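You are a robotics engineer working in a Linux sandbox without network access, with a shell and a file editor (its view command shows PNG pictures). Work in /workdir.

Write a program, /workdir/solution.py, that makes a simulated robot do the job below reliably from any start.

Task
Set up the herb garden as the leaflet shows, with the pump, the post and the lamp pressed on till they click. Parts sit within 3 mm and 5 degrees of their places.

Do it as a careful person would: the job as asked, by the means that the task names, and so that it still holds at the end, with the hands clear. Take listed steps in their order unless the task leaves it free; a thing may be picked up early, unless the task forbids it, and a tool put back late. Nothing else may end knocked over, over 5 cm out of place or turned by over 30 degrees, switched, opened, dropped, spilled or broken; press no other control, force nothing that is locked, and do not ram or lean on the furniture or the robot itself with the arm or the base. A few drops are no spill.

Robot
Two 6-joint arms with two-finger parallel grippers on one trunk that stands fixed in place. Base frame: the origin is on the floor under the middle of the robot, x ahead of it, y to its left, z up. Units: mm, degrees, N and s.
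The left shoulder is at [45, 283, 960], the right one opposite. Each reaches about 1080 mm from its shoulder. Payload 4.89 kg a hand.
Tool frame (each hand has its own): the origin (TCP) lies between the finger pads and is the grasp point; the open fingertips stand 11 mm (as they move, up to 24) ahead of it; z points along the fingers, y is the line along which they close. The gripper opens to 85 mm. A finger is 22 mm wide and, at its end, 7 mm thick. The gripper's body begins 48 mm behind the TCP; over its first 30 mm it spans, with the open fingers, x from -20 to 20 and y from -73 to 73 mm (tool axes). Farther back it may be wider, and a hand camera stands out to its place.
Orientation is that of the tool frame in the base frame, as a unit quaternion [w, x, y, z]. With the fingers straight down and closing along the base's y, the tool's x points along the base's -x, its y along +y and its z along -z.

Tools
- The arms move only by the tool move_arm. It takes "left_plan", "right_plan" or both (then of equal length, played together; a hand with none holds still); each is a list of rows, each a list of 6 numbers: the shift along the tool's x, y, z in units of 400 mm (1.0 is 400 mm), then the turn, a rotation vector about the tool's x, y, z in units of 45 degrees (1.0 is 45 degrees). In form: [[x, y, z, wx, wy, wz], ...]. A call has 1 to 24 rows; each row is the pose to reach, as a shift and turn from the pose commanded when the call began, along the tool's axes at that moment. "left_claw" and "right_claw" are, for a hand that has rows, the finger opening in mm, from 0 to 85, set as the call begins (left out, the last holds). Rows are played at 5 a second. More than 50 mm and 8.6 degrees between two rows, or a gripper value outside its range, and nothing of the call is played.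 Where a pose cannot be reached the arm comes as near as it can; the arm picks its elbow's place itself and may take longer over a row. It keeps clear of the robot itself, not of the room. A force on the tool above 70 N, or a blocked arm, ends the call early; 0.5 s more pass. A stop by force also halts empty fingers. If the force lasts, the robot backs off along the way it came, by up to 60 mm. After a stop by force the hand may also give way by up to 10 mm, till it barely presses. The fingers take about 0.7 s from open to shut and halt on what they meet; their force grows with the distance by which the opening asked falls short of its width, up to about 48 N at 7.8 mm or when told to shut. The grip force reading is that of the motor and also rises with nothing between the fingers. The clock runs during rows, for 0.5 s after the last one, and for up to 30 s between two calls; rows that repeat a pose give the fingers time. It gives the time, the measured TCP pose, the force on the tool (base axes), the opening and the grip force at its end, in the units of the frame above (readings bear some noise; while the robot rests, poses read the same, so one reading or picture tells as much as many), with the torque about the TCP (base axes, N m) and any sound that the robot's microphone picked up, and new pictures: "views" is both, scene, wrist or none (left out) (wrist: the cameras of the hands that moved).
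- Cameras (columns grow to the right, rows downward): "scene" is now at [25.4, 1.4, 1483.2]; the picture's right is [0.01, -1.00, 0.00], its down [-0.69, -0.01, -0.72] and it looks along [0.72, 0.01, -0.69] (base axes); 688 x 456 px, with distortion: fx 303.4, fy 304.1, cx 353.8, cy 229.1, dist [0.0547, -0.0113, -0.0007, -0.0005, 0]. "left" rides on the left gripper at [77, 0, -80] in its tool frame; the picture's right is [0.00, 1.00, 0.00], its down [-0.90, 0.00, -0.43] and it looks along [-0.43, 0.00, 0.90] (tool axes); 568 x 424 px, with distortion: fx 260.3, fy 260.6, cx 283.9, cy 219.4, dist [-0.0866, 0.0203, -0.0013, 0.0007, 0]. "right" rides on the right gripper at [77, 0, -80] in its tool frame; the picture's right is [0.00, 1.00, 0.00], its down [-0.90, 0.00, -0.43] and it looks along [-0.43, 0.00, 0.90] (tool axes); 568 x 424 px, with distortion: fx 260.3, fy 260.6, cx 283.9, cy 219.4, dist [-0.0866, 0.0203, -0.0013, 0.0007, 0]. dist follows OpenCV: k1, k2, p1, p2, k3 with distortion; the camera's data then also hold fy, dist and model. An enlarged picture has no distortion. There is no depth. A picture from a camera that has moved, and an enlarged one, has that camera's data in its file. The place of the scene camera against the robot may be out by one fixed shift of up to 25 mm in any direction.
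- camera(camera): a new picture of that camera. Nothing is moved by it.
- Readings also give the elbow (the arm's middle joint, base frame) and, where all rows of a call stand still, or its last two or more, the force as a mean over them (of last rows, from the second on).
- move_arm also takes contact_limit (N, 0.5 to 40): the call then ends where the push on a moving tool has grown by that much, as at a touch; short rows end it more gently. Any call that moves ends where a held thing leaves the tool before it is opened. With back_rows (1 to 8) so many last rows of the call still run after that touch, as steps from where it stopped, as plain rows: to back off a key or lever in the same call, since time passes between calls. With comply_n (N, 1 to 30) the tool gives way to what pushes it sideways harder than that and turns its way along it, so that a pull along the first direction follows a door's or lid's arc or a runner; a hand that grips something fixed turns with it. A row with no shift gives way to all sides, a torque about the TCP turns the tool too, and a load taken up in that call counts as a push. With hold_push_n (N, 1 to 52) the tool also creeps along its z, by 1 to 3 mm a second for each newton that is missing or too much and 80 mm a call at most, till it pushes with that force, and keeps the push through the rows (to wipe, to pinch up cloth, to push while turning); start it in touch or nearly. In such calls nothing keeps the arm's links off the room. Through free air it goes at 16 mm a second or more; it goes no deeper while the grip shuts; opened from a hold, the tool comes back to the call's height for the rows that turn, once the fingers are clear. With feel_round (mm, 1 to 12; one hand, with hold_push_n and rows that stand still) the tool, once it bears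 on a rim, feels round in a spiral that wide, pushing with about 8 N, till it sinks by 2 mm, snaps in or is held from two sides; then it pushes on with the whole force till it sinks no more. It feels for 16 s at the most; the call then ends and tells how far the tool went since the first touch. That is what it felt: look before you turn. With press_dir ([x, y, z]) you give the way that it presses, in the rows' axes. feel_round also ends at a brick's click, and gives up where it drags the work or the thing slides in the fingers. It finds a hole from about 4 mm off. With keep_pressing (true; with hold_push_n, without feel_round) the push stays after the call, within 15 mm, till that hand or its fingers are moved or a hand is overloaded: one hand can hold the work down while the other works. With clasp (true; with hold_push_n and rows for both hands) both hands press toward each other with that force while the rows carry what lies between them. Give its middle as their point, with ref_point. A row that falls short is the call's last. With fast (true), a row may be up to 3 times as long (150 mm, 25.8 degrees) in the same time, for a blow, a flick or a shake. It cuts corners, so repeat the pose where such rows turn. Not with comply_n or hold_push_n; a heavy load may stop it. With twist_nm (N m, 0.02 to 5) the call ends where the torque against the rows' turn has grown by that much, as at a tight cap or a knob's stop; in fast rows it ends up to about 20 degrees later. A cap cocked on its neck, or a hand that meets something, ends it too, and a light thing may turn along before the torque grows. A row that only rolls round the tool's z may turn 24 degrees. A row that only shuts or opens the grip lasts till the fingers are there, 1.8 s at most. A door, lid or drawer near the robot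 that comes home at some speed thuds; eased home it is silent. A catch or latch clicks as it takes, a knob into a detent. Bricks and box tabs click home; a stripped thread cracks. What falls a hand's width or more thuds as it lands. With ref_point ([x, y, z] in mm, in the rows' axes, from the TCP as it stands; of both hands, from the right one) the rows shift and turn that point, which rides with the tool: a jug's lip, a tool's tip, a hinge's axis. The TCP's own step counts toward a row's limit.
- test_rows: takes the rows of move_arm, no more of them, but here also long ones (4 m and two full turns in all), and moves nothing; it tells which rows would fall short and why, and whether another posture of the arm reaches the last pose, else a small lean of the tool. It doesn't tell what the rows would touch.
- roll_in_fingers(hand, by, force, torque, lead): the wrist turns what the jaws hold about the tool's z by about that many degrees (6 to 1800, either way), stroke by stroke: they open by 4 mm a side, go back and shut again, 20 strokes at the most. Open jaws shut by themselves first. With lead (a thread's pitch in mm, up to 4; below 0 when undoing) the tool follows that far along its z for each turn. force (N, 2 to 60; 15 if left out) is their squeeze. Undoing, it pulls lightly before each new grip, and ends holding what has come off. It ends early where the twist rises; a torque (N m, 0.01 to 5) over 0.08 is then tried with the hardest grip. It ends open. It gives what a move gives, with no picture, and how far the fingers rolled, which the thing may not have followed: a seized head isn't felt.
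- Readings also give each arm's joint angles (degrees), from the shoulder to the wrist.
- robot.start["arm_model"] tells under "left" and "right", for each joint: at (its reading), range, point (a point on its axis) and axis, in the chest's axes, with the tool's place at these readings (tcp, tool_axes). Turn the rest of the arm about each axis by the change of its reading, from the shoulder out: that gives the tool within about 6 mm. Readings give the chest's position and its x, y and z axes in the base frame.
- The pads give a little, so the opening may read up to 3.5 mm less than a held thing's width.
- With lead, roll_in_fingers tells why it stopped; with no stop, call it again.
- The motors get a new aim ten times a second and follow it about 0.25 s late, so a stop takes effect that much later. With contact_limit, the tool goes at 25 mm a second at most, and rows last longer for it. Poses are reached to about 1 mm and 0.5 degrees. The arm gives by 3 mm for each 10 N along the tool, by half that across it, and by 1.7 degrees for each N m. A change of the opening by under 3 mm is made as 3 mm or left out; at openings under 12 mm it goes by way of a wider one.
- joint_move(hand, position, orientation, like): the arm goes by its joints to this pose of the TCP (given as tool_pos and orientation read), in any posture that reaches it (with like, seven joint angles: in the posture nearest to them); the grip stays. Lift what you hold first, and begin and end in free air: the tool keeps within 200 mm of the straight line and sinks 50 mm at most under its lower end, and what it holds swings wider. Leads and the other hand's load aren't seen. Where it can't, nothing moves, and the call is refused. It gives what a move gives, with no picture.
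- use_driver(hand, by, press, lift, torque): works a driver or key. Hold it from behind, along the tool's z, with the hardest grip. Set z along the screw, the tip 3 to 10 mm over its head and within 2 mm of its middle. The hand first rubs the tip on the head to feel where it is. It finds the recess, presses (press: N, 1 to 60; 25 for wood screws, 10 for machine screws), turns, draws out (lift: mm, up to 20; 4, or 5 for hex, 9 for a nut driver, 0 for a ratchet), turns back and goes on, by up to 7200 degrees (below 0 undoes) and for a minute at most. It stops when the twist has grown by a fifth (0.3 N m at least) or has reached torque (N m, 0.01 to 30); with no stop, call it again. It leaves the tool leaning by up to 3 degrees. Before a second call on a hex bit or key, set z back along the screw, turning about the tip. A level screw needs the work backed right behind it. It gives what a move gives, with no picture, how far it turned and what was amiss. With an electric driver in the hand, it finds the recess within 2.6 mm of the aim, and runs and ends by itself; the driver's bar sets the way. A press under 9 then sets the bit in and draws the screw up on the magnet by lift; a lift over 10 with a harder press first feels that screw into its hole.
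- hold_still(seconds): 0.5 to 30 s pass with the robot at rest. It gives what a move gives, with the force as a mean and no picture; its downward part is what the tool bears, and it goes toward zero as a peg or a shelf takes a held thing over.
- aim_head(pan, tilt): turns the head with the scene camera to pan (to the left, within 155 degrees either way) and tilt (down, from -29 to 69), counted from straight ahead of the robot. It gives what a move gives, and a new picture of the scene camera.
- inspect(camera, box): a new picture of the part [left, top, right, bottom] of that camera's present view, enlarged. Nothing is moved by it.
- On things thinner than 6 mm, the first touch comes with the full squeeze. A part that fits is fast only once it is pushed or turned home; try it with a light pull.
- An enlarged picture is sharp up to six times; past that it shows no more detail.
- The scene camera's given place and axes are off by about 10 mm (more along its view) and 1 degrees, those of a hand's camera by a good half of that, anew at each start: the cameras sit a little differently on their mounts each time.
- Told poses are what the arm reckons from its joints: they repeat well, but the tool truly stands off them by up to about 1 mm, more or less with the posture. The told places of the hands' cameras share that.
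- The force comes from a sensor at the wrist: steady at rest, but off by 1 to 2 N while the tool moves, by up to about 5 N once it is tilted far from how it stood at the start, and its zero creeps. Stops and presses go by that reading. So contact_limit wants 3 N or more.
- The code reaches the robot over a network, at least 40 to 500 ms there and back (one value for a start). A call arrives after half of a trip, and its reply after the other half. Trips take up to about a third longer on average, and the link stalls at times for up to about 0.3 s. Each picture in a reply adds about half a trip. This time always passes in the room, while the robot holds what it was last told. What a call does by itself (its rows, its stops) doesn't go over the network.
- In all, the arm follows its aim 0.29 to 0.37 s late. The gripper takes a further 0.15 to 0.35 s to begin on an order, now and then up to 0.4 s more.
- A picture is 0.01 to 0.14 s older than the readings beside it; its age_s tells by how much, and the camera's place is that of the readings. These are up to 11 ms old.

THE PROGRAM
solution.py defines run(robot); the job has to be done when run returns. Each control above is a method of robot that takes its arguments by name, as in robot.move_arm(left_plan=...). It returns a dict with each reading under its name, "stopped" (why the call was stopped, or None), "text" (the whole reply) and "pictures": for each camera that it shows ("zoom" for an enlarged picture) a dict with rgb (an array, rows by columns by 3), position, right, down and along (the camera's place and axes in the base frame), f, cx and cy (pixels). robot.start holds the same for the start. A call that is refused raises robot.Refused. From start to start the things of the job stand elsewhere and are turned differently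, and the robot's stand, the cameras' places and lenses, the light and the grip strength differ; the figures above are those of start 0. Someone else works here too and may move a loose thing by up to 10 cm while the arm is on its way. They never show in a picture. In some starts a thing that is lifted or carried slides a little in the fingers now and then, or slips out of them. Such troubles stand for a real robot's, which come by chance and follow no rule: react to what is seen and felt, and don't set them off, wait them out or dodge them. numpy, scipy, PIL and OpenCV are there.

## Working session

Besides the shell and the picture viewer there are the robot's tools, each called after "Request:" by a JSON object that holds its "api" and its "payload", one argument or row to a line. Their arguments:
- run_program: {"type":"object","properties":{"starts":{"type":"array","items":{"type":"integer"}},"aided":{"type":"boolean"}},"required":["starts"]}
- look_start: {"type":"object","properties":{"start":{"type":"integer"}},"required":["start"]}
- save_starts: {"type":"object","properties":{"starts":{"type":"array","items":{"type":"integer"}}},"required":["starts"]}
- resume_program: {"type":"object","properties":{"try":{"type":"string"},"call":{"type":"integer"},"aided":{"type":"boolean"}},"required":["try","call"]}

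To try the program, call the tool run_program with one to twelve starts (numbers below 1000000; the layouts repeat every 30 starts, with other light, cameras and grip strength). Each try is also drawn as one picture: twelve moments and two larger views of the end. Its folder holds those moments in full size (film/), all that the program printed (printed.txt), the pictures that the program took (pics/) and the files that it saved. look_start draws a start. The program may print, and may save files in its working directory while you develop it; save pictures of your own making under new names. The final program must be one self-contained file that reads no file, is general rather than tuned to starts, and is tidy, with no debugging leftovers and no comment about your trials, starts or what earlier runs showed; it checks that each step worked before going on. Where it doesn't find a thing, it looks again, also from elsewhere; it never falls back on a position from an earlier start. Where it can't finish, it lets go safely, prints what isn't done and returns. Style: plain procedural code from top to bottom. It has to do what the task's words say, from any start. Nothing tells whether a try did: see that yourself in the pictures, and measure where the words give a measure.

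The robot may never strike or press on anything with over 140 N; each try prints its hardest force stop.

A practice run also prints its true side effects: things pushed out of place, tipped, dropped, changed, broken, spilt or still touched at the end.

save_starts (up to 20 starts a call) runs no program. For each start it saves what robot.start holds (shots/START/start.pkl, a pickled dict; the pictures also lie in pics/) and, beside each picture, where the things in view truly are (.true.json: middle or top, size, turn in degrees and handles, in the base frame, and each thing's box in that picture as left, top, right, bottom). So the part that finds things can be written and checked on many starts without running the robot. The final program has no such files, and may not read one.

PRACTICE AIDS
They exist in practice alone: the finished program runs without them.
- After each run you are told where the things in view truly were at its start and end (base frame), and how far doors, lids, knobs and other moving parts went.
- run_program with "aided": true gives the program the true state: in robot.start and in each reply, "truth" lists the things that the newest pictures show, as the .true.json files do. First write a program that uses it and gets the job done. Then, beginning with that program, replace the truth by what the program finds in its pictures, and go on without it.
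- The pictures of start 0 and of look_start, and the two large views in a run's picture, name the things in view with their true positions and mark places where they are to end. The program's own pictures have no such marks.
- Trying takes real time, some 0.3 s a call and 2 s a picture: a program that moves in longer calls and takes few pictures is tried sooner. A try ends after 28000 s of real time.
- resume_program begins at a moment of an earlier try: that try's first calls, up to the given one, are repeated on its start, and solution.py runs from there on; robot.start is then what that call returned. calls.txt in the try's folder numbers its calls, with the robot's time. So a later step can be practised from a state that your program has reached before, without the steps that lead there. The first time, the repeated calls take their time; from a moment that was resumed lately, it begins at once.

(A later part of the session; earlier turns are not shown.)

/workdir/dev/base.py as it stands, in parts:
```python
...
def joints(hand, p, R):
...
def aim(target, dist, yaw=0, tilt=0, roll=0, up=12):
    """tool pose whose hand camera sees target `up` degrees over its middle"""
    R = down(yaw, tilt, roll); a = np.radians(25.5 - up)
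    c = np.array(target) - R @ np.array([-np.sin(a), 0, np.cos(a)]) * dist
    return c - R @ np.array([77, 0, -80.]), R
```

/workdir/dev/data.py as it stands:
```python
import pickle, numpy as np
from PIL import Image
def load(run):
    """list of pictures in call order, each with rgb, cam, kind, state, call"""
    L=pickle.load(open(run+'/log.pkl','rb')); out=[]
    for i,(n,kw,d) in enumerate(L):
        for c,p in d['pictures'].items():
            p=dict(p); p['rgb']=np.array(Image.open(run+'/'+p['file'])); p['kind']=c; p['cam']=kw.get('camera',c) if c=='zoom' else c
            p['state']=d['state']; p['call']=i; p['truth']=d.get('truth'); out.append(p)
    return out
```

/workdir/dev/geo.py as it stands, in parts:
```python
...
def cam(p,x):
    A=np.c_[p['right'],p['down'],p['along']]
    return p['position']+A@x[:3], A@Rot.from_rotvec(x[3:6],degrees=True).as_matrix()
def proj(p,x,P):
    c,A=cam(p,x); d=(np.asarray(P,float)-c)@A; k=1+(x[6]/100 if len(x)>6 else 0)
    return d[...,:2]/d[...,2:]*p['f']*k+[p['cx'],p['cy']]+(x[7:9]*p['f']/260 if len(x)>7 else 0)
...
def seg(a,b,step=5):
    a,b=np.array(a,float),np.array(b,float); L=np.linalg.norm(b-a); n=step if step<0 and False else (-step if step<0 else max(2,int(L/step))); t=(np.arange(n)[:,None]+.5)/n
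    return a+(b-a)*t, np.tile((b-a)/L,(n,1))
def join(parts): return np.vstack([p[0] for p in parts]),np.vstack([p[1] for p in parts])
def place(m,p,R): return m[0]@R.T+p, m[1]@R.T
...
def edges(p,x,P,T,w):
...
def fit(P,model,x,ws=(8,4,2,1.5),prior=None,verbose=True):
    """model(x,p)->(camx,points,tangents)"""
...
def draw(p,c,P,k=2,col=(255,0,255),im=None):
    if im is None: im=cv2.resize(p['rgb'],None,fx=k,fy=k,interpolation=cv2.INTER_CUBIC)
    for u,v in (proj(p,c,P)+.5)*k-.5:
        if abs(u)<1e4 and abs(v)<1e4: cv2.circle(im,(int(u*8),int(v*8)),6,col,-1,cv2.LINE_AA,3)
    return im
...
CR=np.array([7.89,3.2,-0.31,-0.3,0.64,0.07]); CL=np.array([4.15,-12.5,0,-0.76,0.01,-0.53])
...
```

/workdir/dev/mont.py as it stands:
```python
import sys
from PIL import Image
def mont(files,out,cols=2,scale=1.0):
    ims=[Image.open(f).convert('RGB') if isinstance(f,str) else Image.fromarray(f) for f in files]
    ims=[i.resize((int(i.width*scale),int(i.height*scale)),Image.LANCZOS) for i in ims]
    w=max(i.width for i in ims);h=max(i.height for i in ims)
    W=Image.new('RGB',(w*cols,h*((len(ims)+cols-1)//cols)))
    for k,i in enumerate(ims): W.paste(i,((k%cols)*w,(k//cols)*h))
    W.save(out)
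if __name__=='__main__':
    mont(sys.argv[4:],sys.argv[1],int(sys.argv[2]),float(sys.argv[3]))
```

View /workdir/v/a.png

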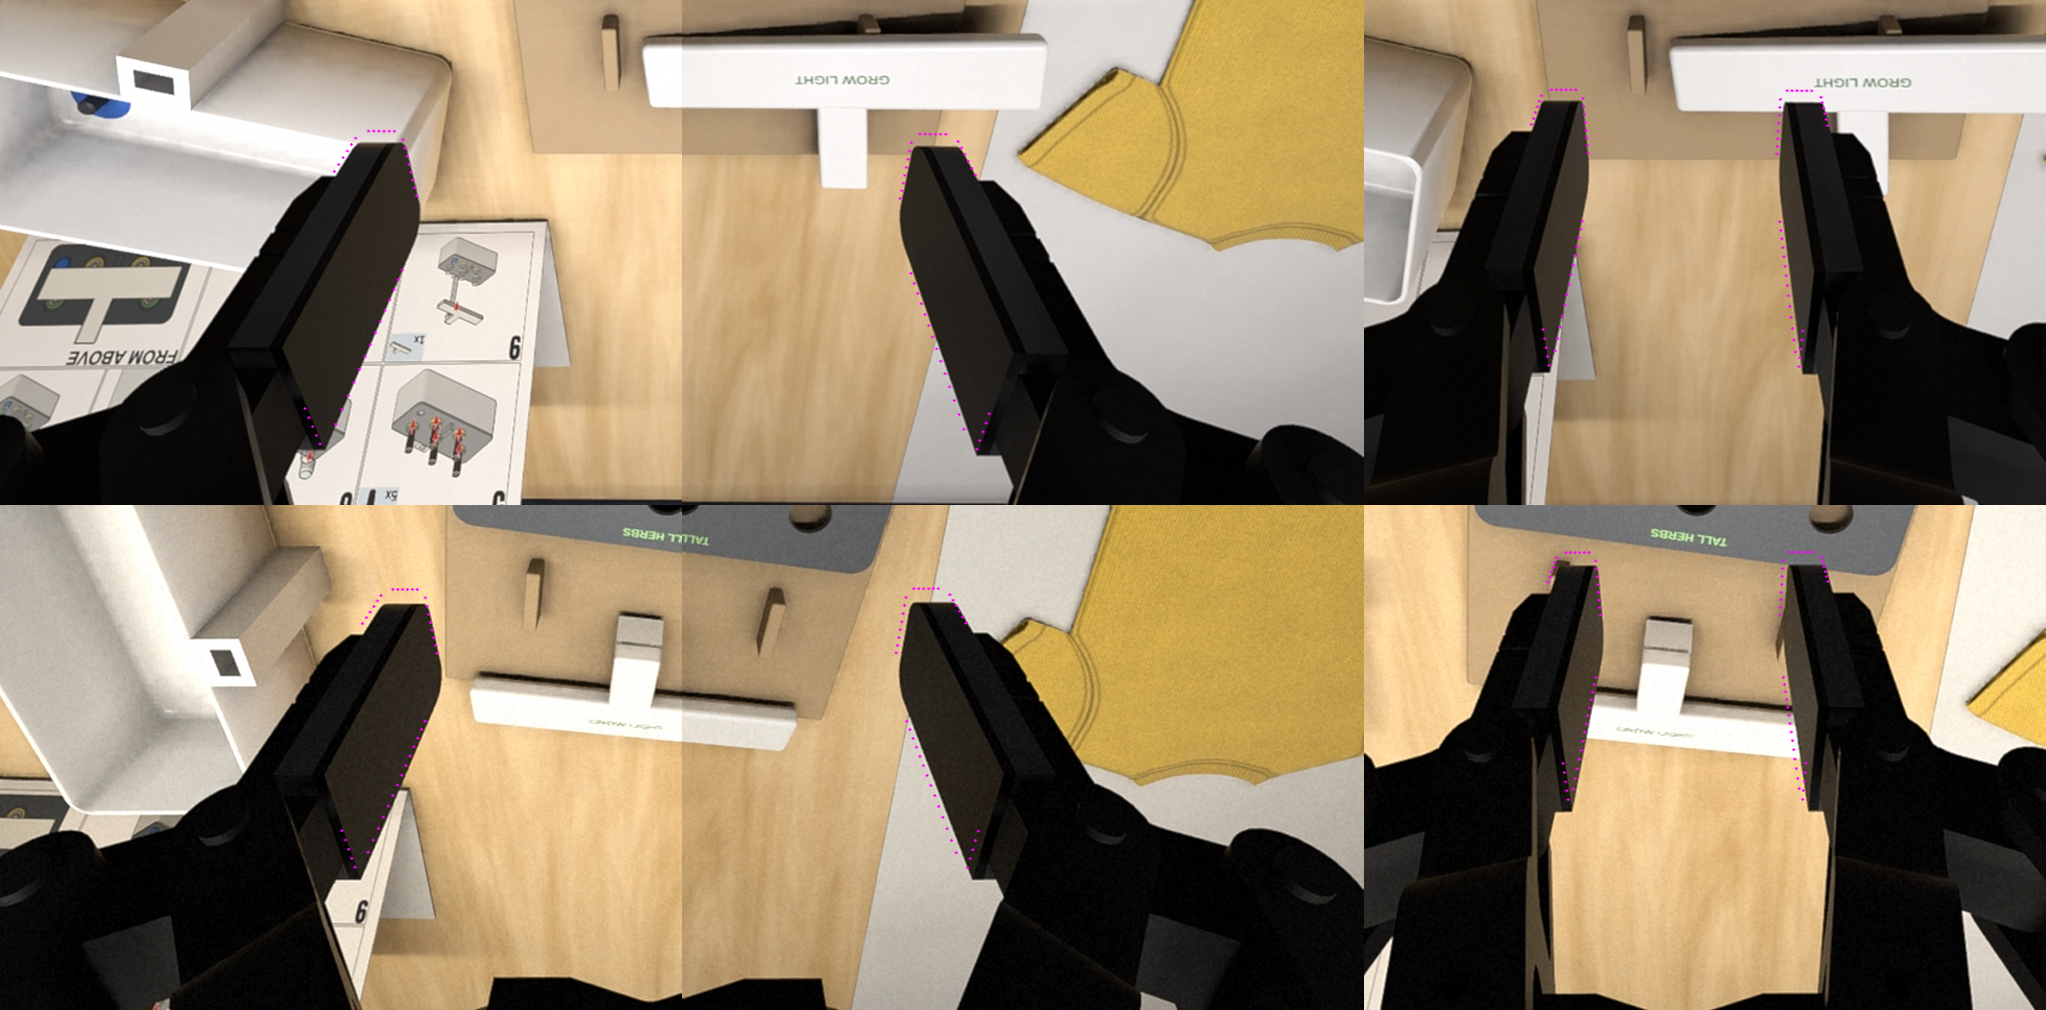

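```bash
cd /workdir && python3 -c "
import pickle,collections
L=pickle.load(open('runs/009_start0/log.pkl','rb'))
for i in(5,15,22,23,24,31,42): print(i,L[i][0],dict(collections.Counter(t['name'] for t in L[i][2].get('truth') or [])))
for t in L[22][2]['truth']:
    if t['name'] in('water pump','lamp post','filler stopper'): print(t)
m=L[0][2]['arm_model']['right']; print([j['range'] for j in m['joints']] if 'joints' in m else m)
import sys; sys.path.insert(0,'dev')
from base import *
np.set_printoptions(precision=0,suppress=True)
c=[810,-255,750]
for a in[(c,470,0,12,0),(c,450,0,-8,0),(c,460,65,5,0),(c,460,-65,5,0),([880,40,780],480,25,20,0)]:
    p=aim(*a); print(p[0],joints('right',*p))
c=[800,370,750]
for a in[(c,450,0,12,0),(c,430,60,5,0),(c,430,-60,5,0),([880,40,780],480,-25,20,0)]:
    p=aim(*a); print(p[0],joints('left',*p))
"
```

```text
5 inspect {'garden tank': 1, 'planting deck': 1, 'green pod basket': 3, 'peat plug': 5, 'pod dome': 4, 'yellow pod basket': 2}
15 inspect {'garden tank': 1, 'planting deck': 1, 'green pod basket': 3, 'peat plug': 5, 'pod dome': 4, 'yellow pod basket': 2}
22 inspect {'garden tank': 1, 'planting deck': 1, 'green pod basket': 3, 'peat plug': 5, 'pod dome': 4, 'yellow pod basket': 2}
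23 move_arm {'garden tank': 1, 'planting deck': 1, 'green pod basket': 3, 'peat plug': 5, 'pod dome': 4, 'yellow pod basket': 2}
24 inspect {'garden tank': 1, 'planting deck': 1, 'green pod basket': 3, 'peat plug': 5, 'pod dome': 4, 'yellow pod basket': 2}
31 inspect {'garden tank': 1, 'planting deck': 1, 'green pod basket': 3, 'peat plug': 5, 'pod dome': 4, 'yellow pod basket': 2}
42 inspect {'garden tank': 1, 'planting deck': 1, 'green pod basket': 3, 'peat plug': 5, 'pod dome': 4, 'yellow pod basket': 2}
{'at': [-2.51, -3.82, 0.0, 110.04, 106.2, 90.0, -2.51], 'range': [[-170.0, 170.0], [-95.0, 112.0], [0.0, 0.0], [2.0, 164.0], [-66.0, 273.0], [-170.0, 170.0], [-175.0, 175.0]], 'point': [[60.0, -420.0, 0.0], [66.1, -282.1, 0.0], [66.1, -282.1, 0.0], [32.0, -411.8, 424.1], [408.0, -428.3, 314.6], [413.6, -301.4, 314.6], [513.5, -305.8, 214.5]], 'axis': [[0.0, 0.0, 1.0], [0.0439, 0.999, 0.0], [0.0, 0.0, 0.0], [0.0439, 0.999, 0.0], [-0.0439, -0.999, 0.0], [-0.999, 0.0439, 0.0003], [-0.0003, 0.0, -1.0]], 'slides': [False, False, False, False, False, False, False], 'tcp': [513.4, -305.8, 72.5], 'tool_axes': [[-1.0, 0.0001, 0.0003], [0.0001, 1.0, 0.0], [-0.0003, 0.0, -1.0]]}
[ 700. -255. 1112.] [  3.  15.  81. 108.  91.   3.]
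[ 832. -255. 1108.] None
[ 784. -311. 1113.] [ -4.  31.  56.  88.  85. -69.]
[ 784. -199. 1113.] [ 8. 37. 46. 84. 95. 73.]
[ 730.  -30. 1131.] [ 20.  27.  65. 112.  88.  -5.]
[ 698.  370. 1094.] [ -8.  12.  87. 111.  88.  -8.]
[ 774.  324. 1085.] [-2. 29. 62. 94. 94. 58.]
[ 774.  416. 1085.] [-12.  28.  64.  93.  85. -72.]
[ 730.  110. 1131.] [ 13.  22.  73. 114.  86. -11.]
```

```bash
cd /workdir && rm -f v/a.png; cat > dev/t.py <<'EOF'
from geo import *
data=pickle.load(open('v/fing.pkl','rb'))
def tool(p):
    A=np.c_[p['right'],p['down'],p['along']]; a=np.radians(25.5)
    R=A@np.array([[0,1,0],[-np.cos(a),0,-np.sin(a)],[-np.sin(a),0,np.cos(a)]]); return p['position']-R@[77,0,-80],R
p=data[0]['left'][0]; print(repr(list(p['along'])),repr(list(p['position'])))
def pads(g):
    ya,zb,zc,yd,zf,yg,ze=g; parts=[]
    for s in(1,-1):
        parts+=[seg([-11,s*ya,-25],[-11,s*ya,-1],-16),seg([7,s*ya,zb],[-3,s*ya,zb],-8),seg([11,s*44,zc],[11,s*48,zc],-8),seg([11,s*yd,6],[11,s*yd,-1],-8),
          seg([7,s*yg,-9],[7,s*yg,-24],-10),seg([-11,s*43.3,ze],[-11,s*44.7,ze],-4)]
    return join(parts)
P=[]
for s,d in data.items():
    for p in d['left'][:2]: p['cal']=d['cal']; p['tool']=tool(p); P.append(p)
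m=lambda x,p:(p['cal'],)+place(pads(x),*p['tool'])
g=fit(P,m,[42.5,9,8.5,49.5,0,56,-28],(8,5,3,2,1.5)); print(g)
mont([draw(p,p['cal'],m(g,p)[1],k=1) for p in P[:2]+P[6:8]],'v/a.png',4)
for s,d in data.items():
    for pr in(.001,.5):
        x=fit(d['left'][:2],lambda x,p:(x,)+place(pads(g),*p['tool']),np.r_[d['cal'][:3],0,0,0],(6,4,2,1.5),prior=np.r_[[.001]*3,[pr]*3],verbose=False); 
        p=d['left'][0]; Q=np.array([[0,0,20.],[0,0,100],[0,0,250]])@p['tool'][1].T+p['tool'][0]
        e=[(Q-cam(p,k)[0])@cam(p,k)[1] for k in(x,d['cal'])]
        print(s,x-d['cal'],(e[0]-e[1]).ravel())
EOF
python3 dev/t.py
```

```text
[np.float64(0.431), np.float64(0.0002), np.float64(-0.9023)] [np.float64(572.8), np.float64(329.6), np.float64(1110.2)]
n 412 med 0.394 [ 43.06  11.87   7.27  49.51   0.    56.5  -27.08]
0 [-0.32 -0.43 -0.03  0.05  0.01 -0.04] [0.26 0.54 0.   0.27 0.61 0.03 0.3  0.73 0.09]
0 [-0.3  -0.39 -0.05  0.08  0.   -0.04] [0.26 0.56 0.   0.29 0.65 0.05 0.32 0.83 0.14]
1 [ 0.04  0.24 -1.11  0.07 -0.2   0.36] [ 0.51 -0.08  1.1   0.55  0.01  1.14  0.63  0.17  1.22]
1 [ 0.05  0.24 -1.11  0.07 -0.21  0.36] [ 0.51 -0.08  1.1   0.56  0.01  1.14  0.66  0.17  1.21]
3 [-0.81  0.13 -1.58  0.14  0.19 -0.14] [ 0.31  0.19  1.51  0.15  0.36  1.59 -0.14  0.69  1.75]
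3 [-0.8   0.15 -1.59  0.15  0.19 -0.14] [ 0.31  0.19  1.51  0.16  0.38  1.6  -0.13  0.72  1.76]
8 [-0.61 -0.34 -0.73  0.03 -0.01  0.08] [0.68 0.42 0.71 0.65 0.46 0.73 0.59 0.53 0.77]
8 [-0.62 -0.34 -0.73  0.04 -0.01  0.08] [0.68 0.42 0.71 0.64 0.46 0.73 0.57 0.55 0.78]
12 [ 0.87  0.2   0.15  0.15 -0.33  0.22] [-0.13  0.11 -0.2   0.15  0.3  -0.1   0.67  0.66  0.07]
12 [ 0.84  0.19  0.16  0.15 -0.31  0.21] [-0.13  0.11 -0.2   0.14  0.3  -0.11  0.63  0.65  0.05]
23 [-0.28 -0.31 -0.87 -0.04 -0.    0.09] [0.33 0.24 0.89 0.28 0.2  0.87 0.18 0.11 0.83]
23 [-0.29 -0.29 -0.88 -0.03  0.    0.09] [0.33 0.25 0.89 0.27 0.22 0.88 0.17 0.15 0.85]
```

View /workdir/v/a.png

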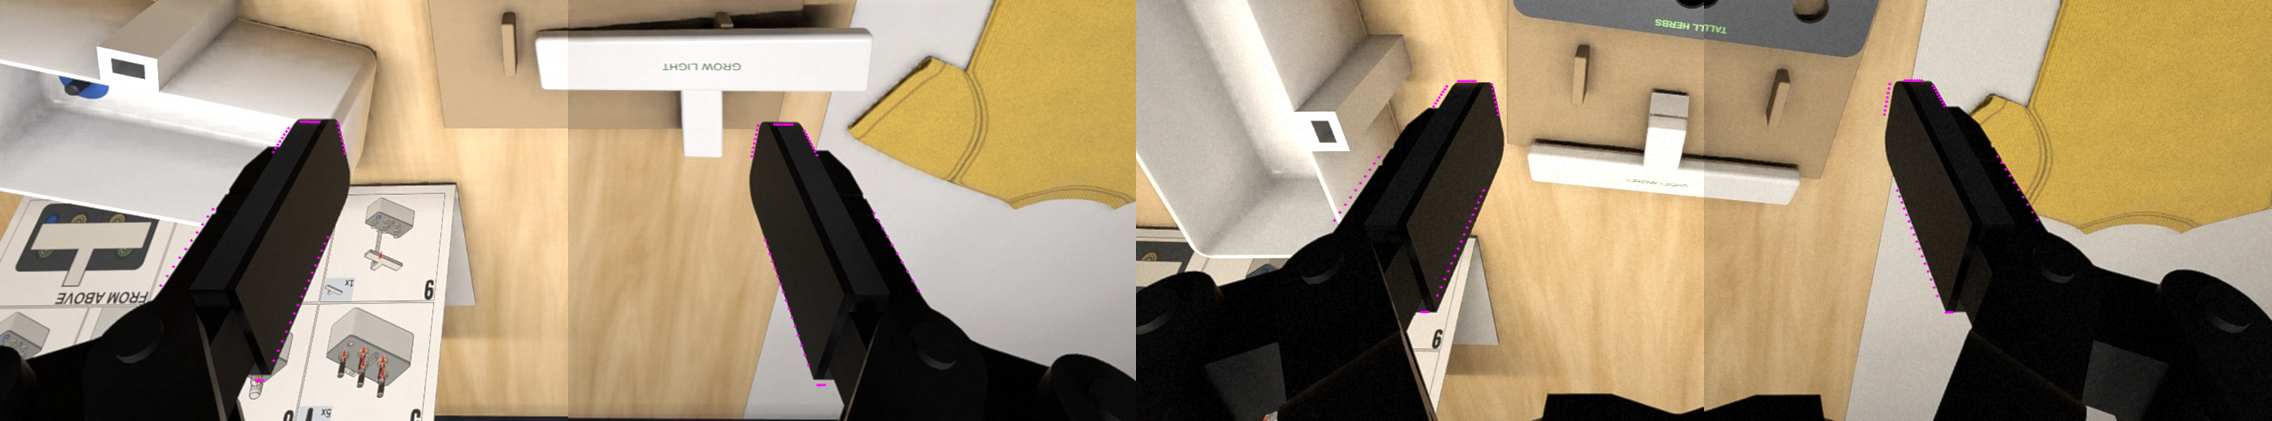

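```bash
cd /workdir && rm -f v/a.png; cat > dev/t.py <<'EOF'
from geo import *
data=pickle.load(open('v/fing.pkl','rb'))
def tool(p):
    A=np.c_[p['right'],p['down'],p['along']]; a=np.radians(25.5)
    R=A@np.array([[0,1,0],[-np.cos(a),0,-np.sin(a)],[-np.sin(a),0,np.cos(a)]]); return p['position']-R@[77,0,-80],R
def pads(g):
    ya,ya2,yb,yb2,zc,yd,yg,yg2,ze,xg=g[:10]; parts=[]
    for s in(1,-1):
        parts+=[seg([-11,s*ya,-25],[-11,s*ya2,-1],-20),seg([7,s*yb,10],[-3,s*yb2,10],-8),seg([11,s*44,zc],[11,s*48,zc],-10),seg([11,s*yd,5],[11,s*yd,-1],-6),
          seg([xg,s*yg,-13],[xg,s*yg2,-24],-12),seg([-11,s*43.3,ze],[-11,s*44.7,ze],-4)]
    return join(parts)
P=[]; keys=[]
g=np.array([43,43,42.8,42.8,7.3,49.5,56.5,56.5,-27,7])
X=[];ref=[]
for s,d in data.items():
  for h in('left','right'):
    Q=d[h][:2]
    for p in Q: p['tool']=tool(p); p['k']=len(keys)
    # coarse
    G=np.stack(np.meshgrid(*[np.arange(-15,15.1,1.5)]*3),-1).reshape(-1,3); sc=0
    for p in Q:
        M,T=place(pads(g),*p['tool']); c,A=cam(p,np.zeros(6)); e=((M-c)@A)[None]-G[:,None]
        uv=(e[...,:2]/e[...,2:]*p['f']+[p['cx'],p['cy']]).astype('f4')
        im=cv2.GaussianBlur((p['rgb'].max(2)<50).astype('f4'),(0,0),4); ed=np.hypot(cv2.Sobel(im,-1,1,0),cv2.Sobel(im,-1,0,1))
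        sc=sc+cv2.remap(ed,uv[...,0],uv[...,1],cv2.INTER_LINEAR).sum(1)
    x=fit(Q,lambda x,p:(x,)+place(pads(g),*p['tool']),np.r_[G[sc.argmax()],0,0,0],(8,6,4,2,1.5),prior=np.r_[[.001]*3,[1]*3],verbose=False)
    X.append(x); keys.append((s,h)); P+=Q; ref.append(d['cal'] if h=='left' else (CR if s==0 else None))
x=np.r_[g,np.ravel(X)]; n=len(g)
model=lambda x,p:(x[n+6*p['k']:n+6*p['k']+6],)+place(pads(x),*p['tool'])
for w in(3,2,1.5):
    E=[edges(p,*model(x,p),w) for p in P]
    def f(x):
        r=[]
        for p,(e,nn,k) in zip(P,E):
            c,Q,_=model(x,p); r.append((((proj(p,c,Q)-e)*nn).sum(1)*k)[k>0])
        for i,c in enumerate(ref):
            if c is not None: r.append((x[n+6*i:n+6*i+6]-c)*[.3,.3,.3,1.5,1.5,1.5])
        return np.concatenate(r+[(x[:n]-g)*.05])
    x=least_squares(f,x,loss='soft_l1',f_scale=.3,max_nfev=15).x
print(x[:n],np.median(abs(f(x))))
for i,k in enumerate(keys):
    c=x[n+6*i:n+6*i+6]; p=P[2*i]
    if ref[i] is None: print(k,c); continue
    Q=np.array([[0,0,20.],[0,0,250]])@p['tool'][1].T+p['tool'][0]; e=[(Q-cam(p,k)[0])@cam(p,k)[1] for k in(c,ref[i])]
    print(k,c,c-ref[i],(e[0]-e[1]).ravel())
mont([draw(p,model(x,p)[0],model(x,p)[1],k=1) for p in P[:2]+P[14:16]],'v/a.png',4)
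EOF
python3 dev/t.py
```

```text
[ 43.34  43.38  43.46  43.45   6.73  50.08  56.83  56.84 -28.11   7.29] 0.15193853581065714
(0, 'left') [  4.16 -12.27  -2.4   -0.69  -0.06  -0.28] [-0.39 -0.03 -2.74 -0.    0.06 -0.05] [ 0.23 -0.01  2.73  0.11 -0.01  2.73]
(0, 'right') [ 7.93  3.64 -3.05  0.01  0.68  0.02] [ 0.04  0.44 -2.74  0.31  0.04 -0.05] [-0.19  0.22  2.61 -0.26  1.35  3.15]
(1, 'left') [ 1.84  5.18  4.6   0.14  0.12 -0.37] [ 0.06  0.28 -2.67  0.07 -0.22  0.34] [ 0.52 -0.12  2.65  0.74  0.13  2.77]
(1, 'right') [-3.44  3.78  1.81 -0.27 -0.25  0.03]
(3, 'left') [  2.37   1.73 -11.67   0.62   0.07   0.17] [-0.42  0.59 -3.33  0.4   0.08 -0.01] [ 0.22  0.36  3.15 -0.05  1.79  3.83]
(3, 'right') [-0.01 -0.33 -5.59 -0.45 -0.34  0.4 ]
(8, 'left') [ 2.88 -4.59 -9.   -0.08 -0.11  0.25] [-0.59 -0.2  -2.44  0.12  0.    0.1 ] [0.64 0.48 2.38 0.46 0.93 2.59]
(8, 'right') [ -1.04   0.65 -12.7   -0.01   0.08   0.55]
(12, 'left') [ 2.93  2.3   7.62 -0.23 -0.23 -0.23] [ 0.25  0.82 -2.55  0.24 -0.05  0.08] [-0.09 -0.36  2.45 -0.04  0.51  2.87]
(12, 'right') [-0.71  0.38 -6.86  0.77 -0.15  0.  ]
(23, 'left') [ 6.84  0.83  9.14 -0.03 -0.05 -0.34] [-0.24 -0.16 -2.49  0.06  0.02  0.1 ] [0.25 0.29 2.46 0.01 0.51 2.57]
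(23, 'right') [-1.23 -0.9  -9.47  0.25  0.07  0.16]
```

```bash
cd /workdir && python3 - <<'EOF'
s=open('dev/t.py').read()
s=s.replace("ya,ya2,yb,yb2,zc,yd,yg,yg2,ze,xg=g[:10]","ya,xa,yb,zb,zc,yd,yg,xc,ze,xg,xe,xd=g[:12]")
s=s.replace("seg([-11,s*ya,-25],[-11,s*ya2,-1],-20),seg([7,s*yb,10],[-3,s*yb2,10],-8),seg([11,s*44,zc],[11,s*48,zc],-10),seg([11,s*yd,5],[11,s*yd,-1],-6)","seg([xa,s*ya,-25],[xa,s*ya,-1],-20),seg([7,s*yb,zb],[-3,s*yb,zb],-8),seg([xc,s*44,zc],[xc,s*48,zc],-10),seg([xd,s*yd,5],[xd,s*yd,-1],-6)")
s=s.replace("[xg,s*yg2,-24]","[xg,s*yg,-24]").replace("seg([-11,s*43.3,ze],[-11,s*44.7,ze],-4)","seg([xe,s*43.3,ze],[xe,s*44.7,ze],-4)")
s=s.replace("g=np.array([43,43,42.8,42.8,7.3,49.5,56.5,56.5,-27,7])","g=np.array([43,-11,42.8,10,7.3,49.5,56.5,11,-27,7,-11,11])")
s=s.replace("        return np.concatenate(r+[(x[:n]-g)*.05])","        m=np.mean([x[n+6*i:n+6*i+6]-c for i,c in enumerate(ref) if c is not None],0)\n        return np.concatenate(r+[(x[:n]-g)*.05,m*[100,100,100,300,300,300]])").replace("max_nfev=15","max_nfev=25")
open('dev/t.py','w').write(s)
EOF
python3 dev/t.py
```

```text
[ 46.21 -18.02  45.93  17.46  15.23  52.92  60.58   5.03 -23.17   1.5  -16.67   6.01] 0.1435286763924843
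(0, 'left') [  4.02 -13.21   0.14  -0.84   0.06  -0.39] [-0.53 -0.98 -0.2  -0.14  0.18 -0.16] [ 0.02  0.65  0.29 -0.36  0.14  0.03]
(0, 'right') [ 8.56  3.48 -0.36 -0.26  0.61 -0.01] [ 0.67  0.28 -0.05  0.04 -0.03 -0.08] [-0.64 -0.21  0.04 -0.39 -0.07  0.1 ]
(1, 'left') [ 1.77  5.46  7.6   0.06  0.16 -0.46] [-0.01  0.56  0.34 -0.02 -0.18  0.26] [ 0.47 -0.58 -0.32  0.67 -0.64 -0.35]
(1, 'right') [-3.83  3.91  4.64 -0.4  -0.17  0.02]
(3, 'left') [ 2.81  1.11 -9.44  0.19 -0.05  0.18] [ 0.02 -0.03 -1.1  -0.03 -0.04 -0.01] [ 0.08 -0.03  1.11  0.25 -0.12  1.07]
(3, 'right') [-0.07 -0.68 -3.12 -0.69 -0.32  0.39]
(8, 'left') [ 2.9  -5.26 -6.72 -0.32 -0.06  0.19] [-0.57 -0.87 -0.17 -0.12  0.05  0.04] [0.49 0.6  0.23 0.24 0.17 0.03]
(8, 'right') [ -1.18  -0.05 -10.47  -0.42   0.11   0.54]
(12, 'left') [ 3.    2.53 10.69 -0.26 -0.2  -0.27] [ 0.32  1.05  0.53  0.22 -0.02  0.04] [-0.26 -0.61 -0.62 -0.25  0.17 -0.24]
(12, 'right') [-0.73 -0.12 -4.37  0.44 -0.16  0.01]
(23, 'left') [ 7.17  0.98 12.29 -0.04 -0.03 -0.39] [ 0.09 -0.    0.66  0.05  0.04  0.05] [-0.15  0.11 -0.68 -0.4   0.29 -0.6 ]
(23, 'right') [-1.28 -1.33 -7.24  0.01  0.06  0.16]
```

View /workdir/v/a.png

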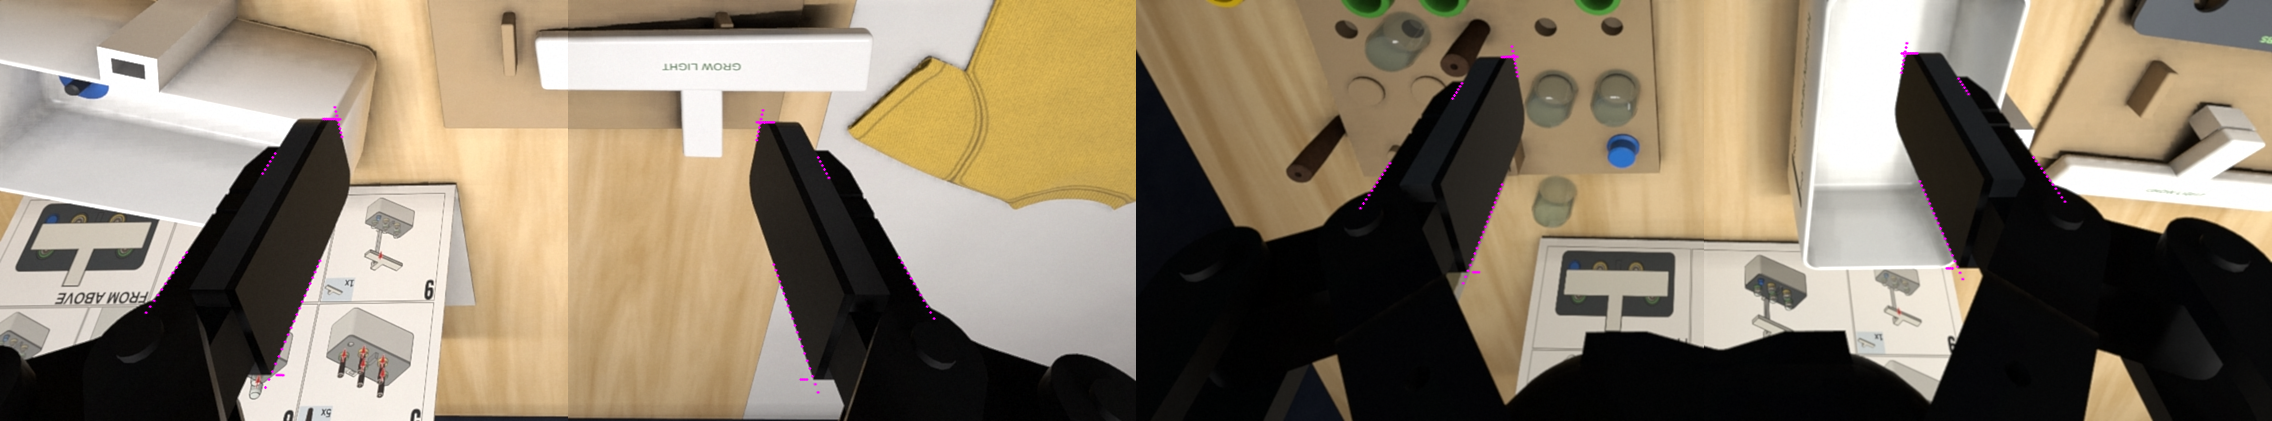

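```bash
cd /workdir && python3 - <<'EOF'
s=open('dev/t.py').read()
s=s.replace("(x[:n]-g)*.05,","(x[:n]-g)*np.array([.05,300,.05,300,.05,.05,.05,300,.05,300,300,300]),")
open('dev/t.py','w').write(s)
EOF
python3 dev/t.py | head -4; python3 - <<'EOF'
import json,glob,pickle,numpy as np
Z=set();SZ=set()
for s in range(30):
    st=pickle.load(open(f'/workdir/shots/{s}/start.pkl','rb'))
    T=json.load(open(f'/workdir/shots/{s}/pics/000_scene.true.json'))
    T=T if isinstance(T,list) else T.get('things',T)
    Z|={t['foot_top_z'][0] for t in T if t['name']=='garden tank'}
    SZ|={(c,p['rgb'].shape[:2],round(p['f'],-1)) for c,p in st['pictures'].items() if c!='scene'}
    if s<8: print(st['left_tool_pos'],st['right_tool_pos'],st['left_orientation'],st['right_orientation'])
print(Z,SZ)
EOF
```

```text
[ 42.79 -11.    42.34  10.     7.5   49.19  56.15  11.   -26.49   7.   -11.    11.  ] 0.14591806924375078
(0, 'left') [  3.75 -12.45   0.39  -0.93   0.03  -0.4 ] [-0.8  -0.22  0.05 -0.24  0.16 -0.18] [ 0.34 -0.31  0.09  0.09 -1.16 -0.33]
(0, 'right') [ 7.79  3.28 -0.29 -0.19  0.66 -0.05] [-0.1   0.08  0.02  0.11  0.02 -0.12] [ 0.01  0.14 -0.07  0.13  0.54  0.12]
(1, 'left') [ 1.66  5.03  7.15  0.06  0.17 -0.43] [-0.12  0.12 -0.12 -0.02 -0.17  0.28] [ 0.58 -0.15  0.13  0.72 -0.21  0.1 ]
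[672.9, 219.9, 1009.4] [513.3, -305.8, 1032.5] [0.0, -0.001, 1.0, 0.0] [0.0, 0.0, 1.0, 0.0]
[531.7, 178.7, 1031.7] [542.0, -319.6, 1060.5] [0.001, 0.0, 1.0, 0.0] [0.0, 0.0, 1.0, 0.0]
[533.4, 173.6, 1023.6] [576.1, -397.4, 1027.2] [0.002, 0.0, 1.0, -0.001] [0.0, 0.0, 1.0, 0.0]
[554.8, 232.7, 1049.9] [512.1, -227.0, 1095.3] [0.001, 0.0, 1.0, 0.0] [0.0, 0.001, 1.0, 0.0]
[556.3, 71.5, 1083.4] [516.7, -362.3, 1054.4] [0.001, -0.001, 1.0, 0.0] [0.0, 0.0, 1.0, 0.0]
[552.9, 90.5, 1062.7] [597.9, -405.8, 1061.7] [0.0, 0.0, 1.0, 0.0] [0.0, 0.0, 1.0, 0.0]
[541.3, 145.7, 1030.5] [500.9, -351.1, 1087.3] [0.0, 0.0, 1.0, -0.001] [0.0, -0.001, 1.0, 0.0]
[615.1, 243.1, 1080.3] [542.6, -287.4, 1022.8] [0.0, 0.0, 1.0, 0.0] [0.0, 0.0, 1.0, 0.0]
{730.0} {('left', (424, 568), 260.0), ('right', (424, 568), 260.0)}
```

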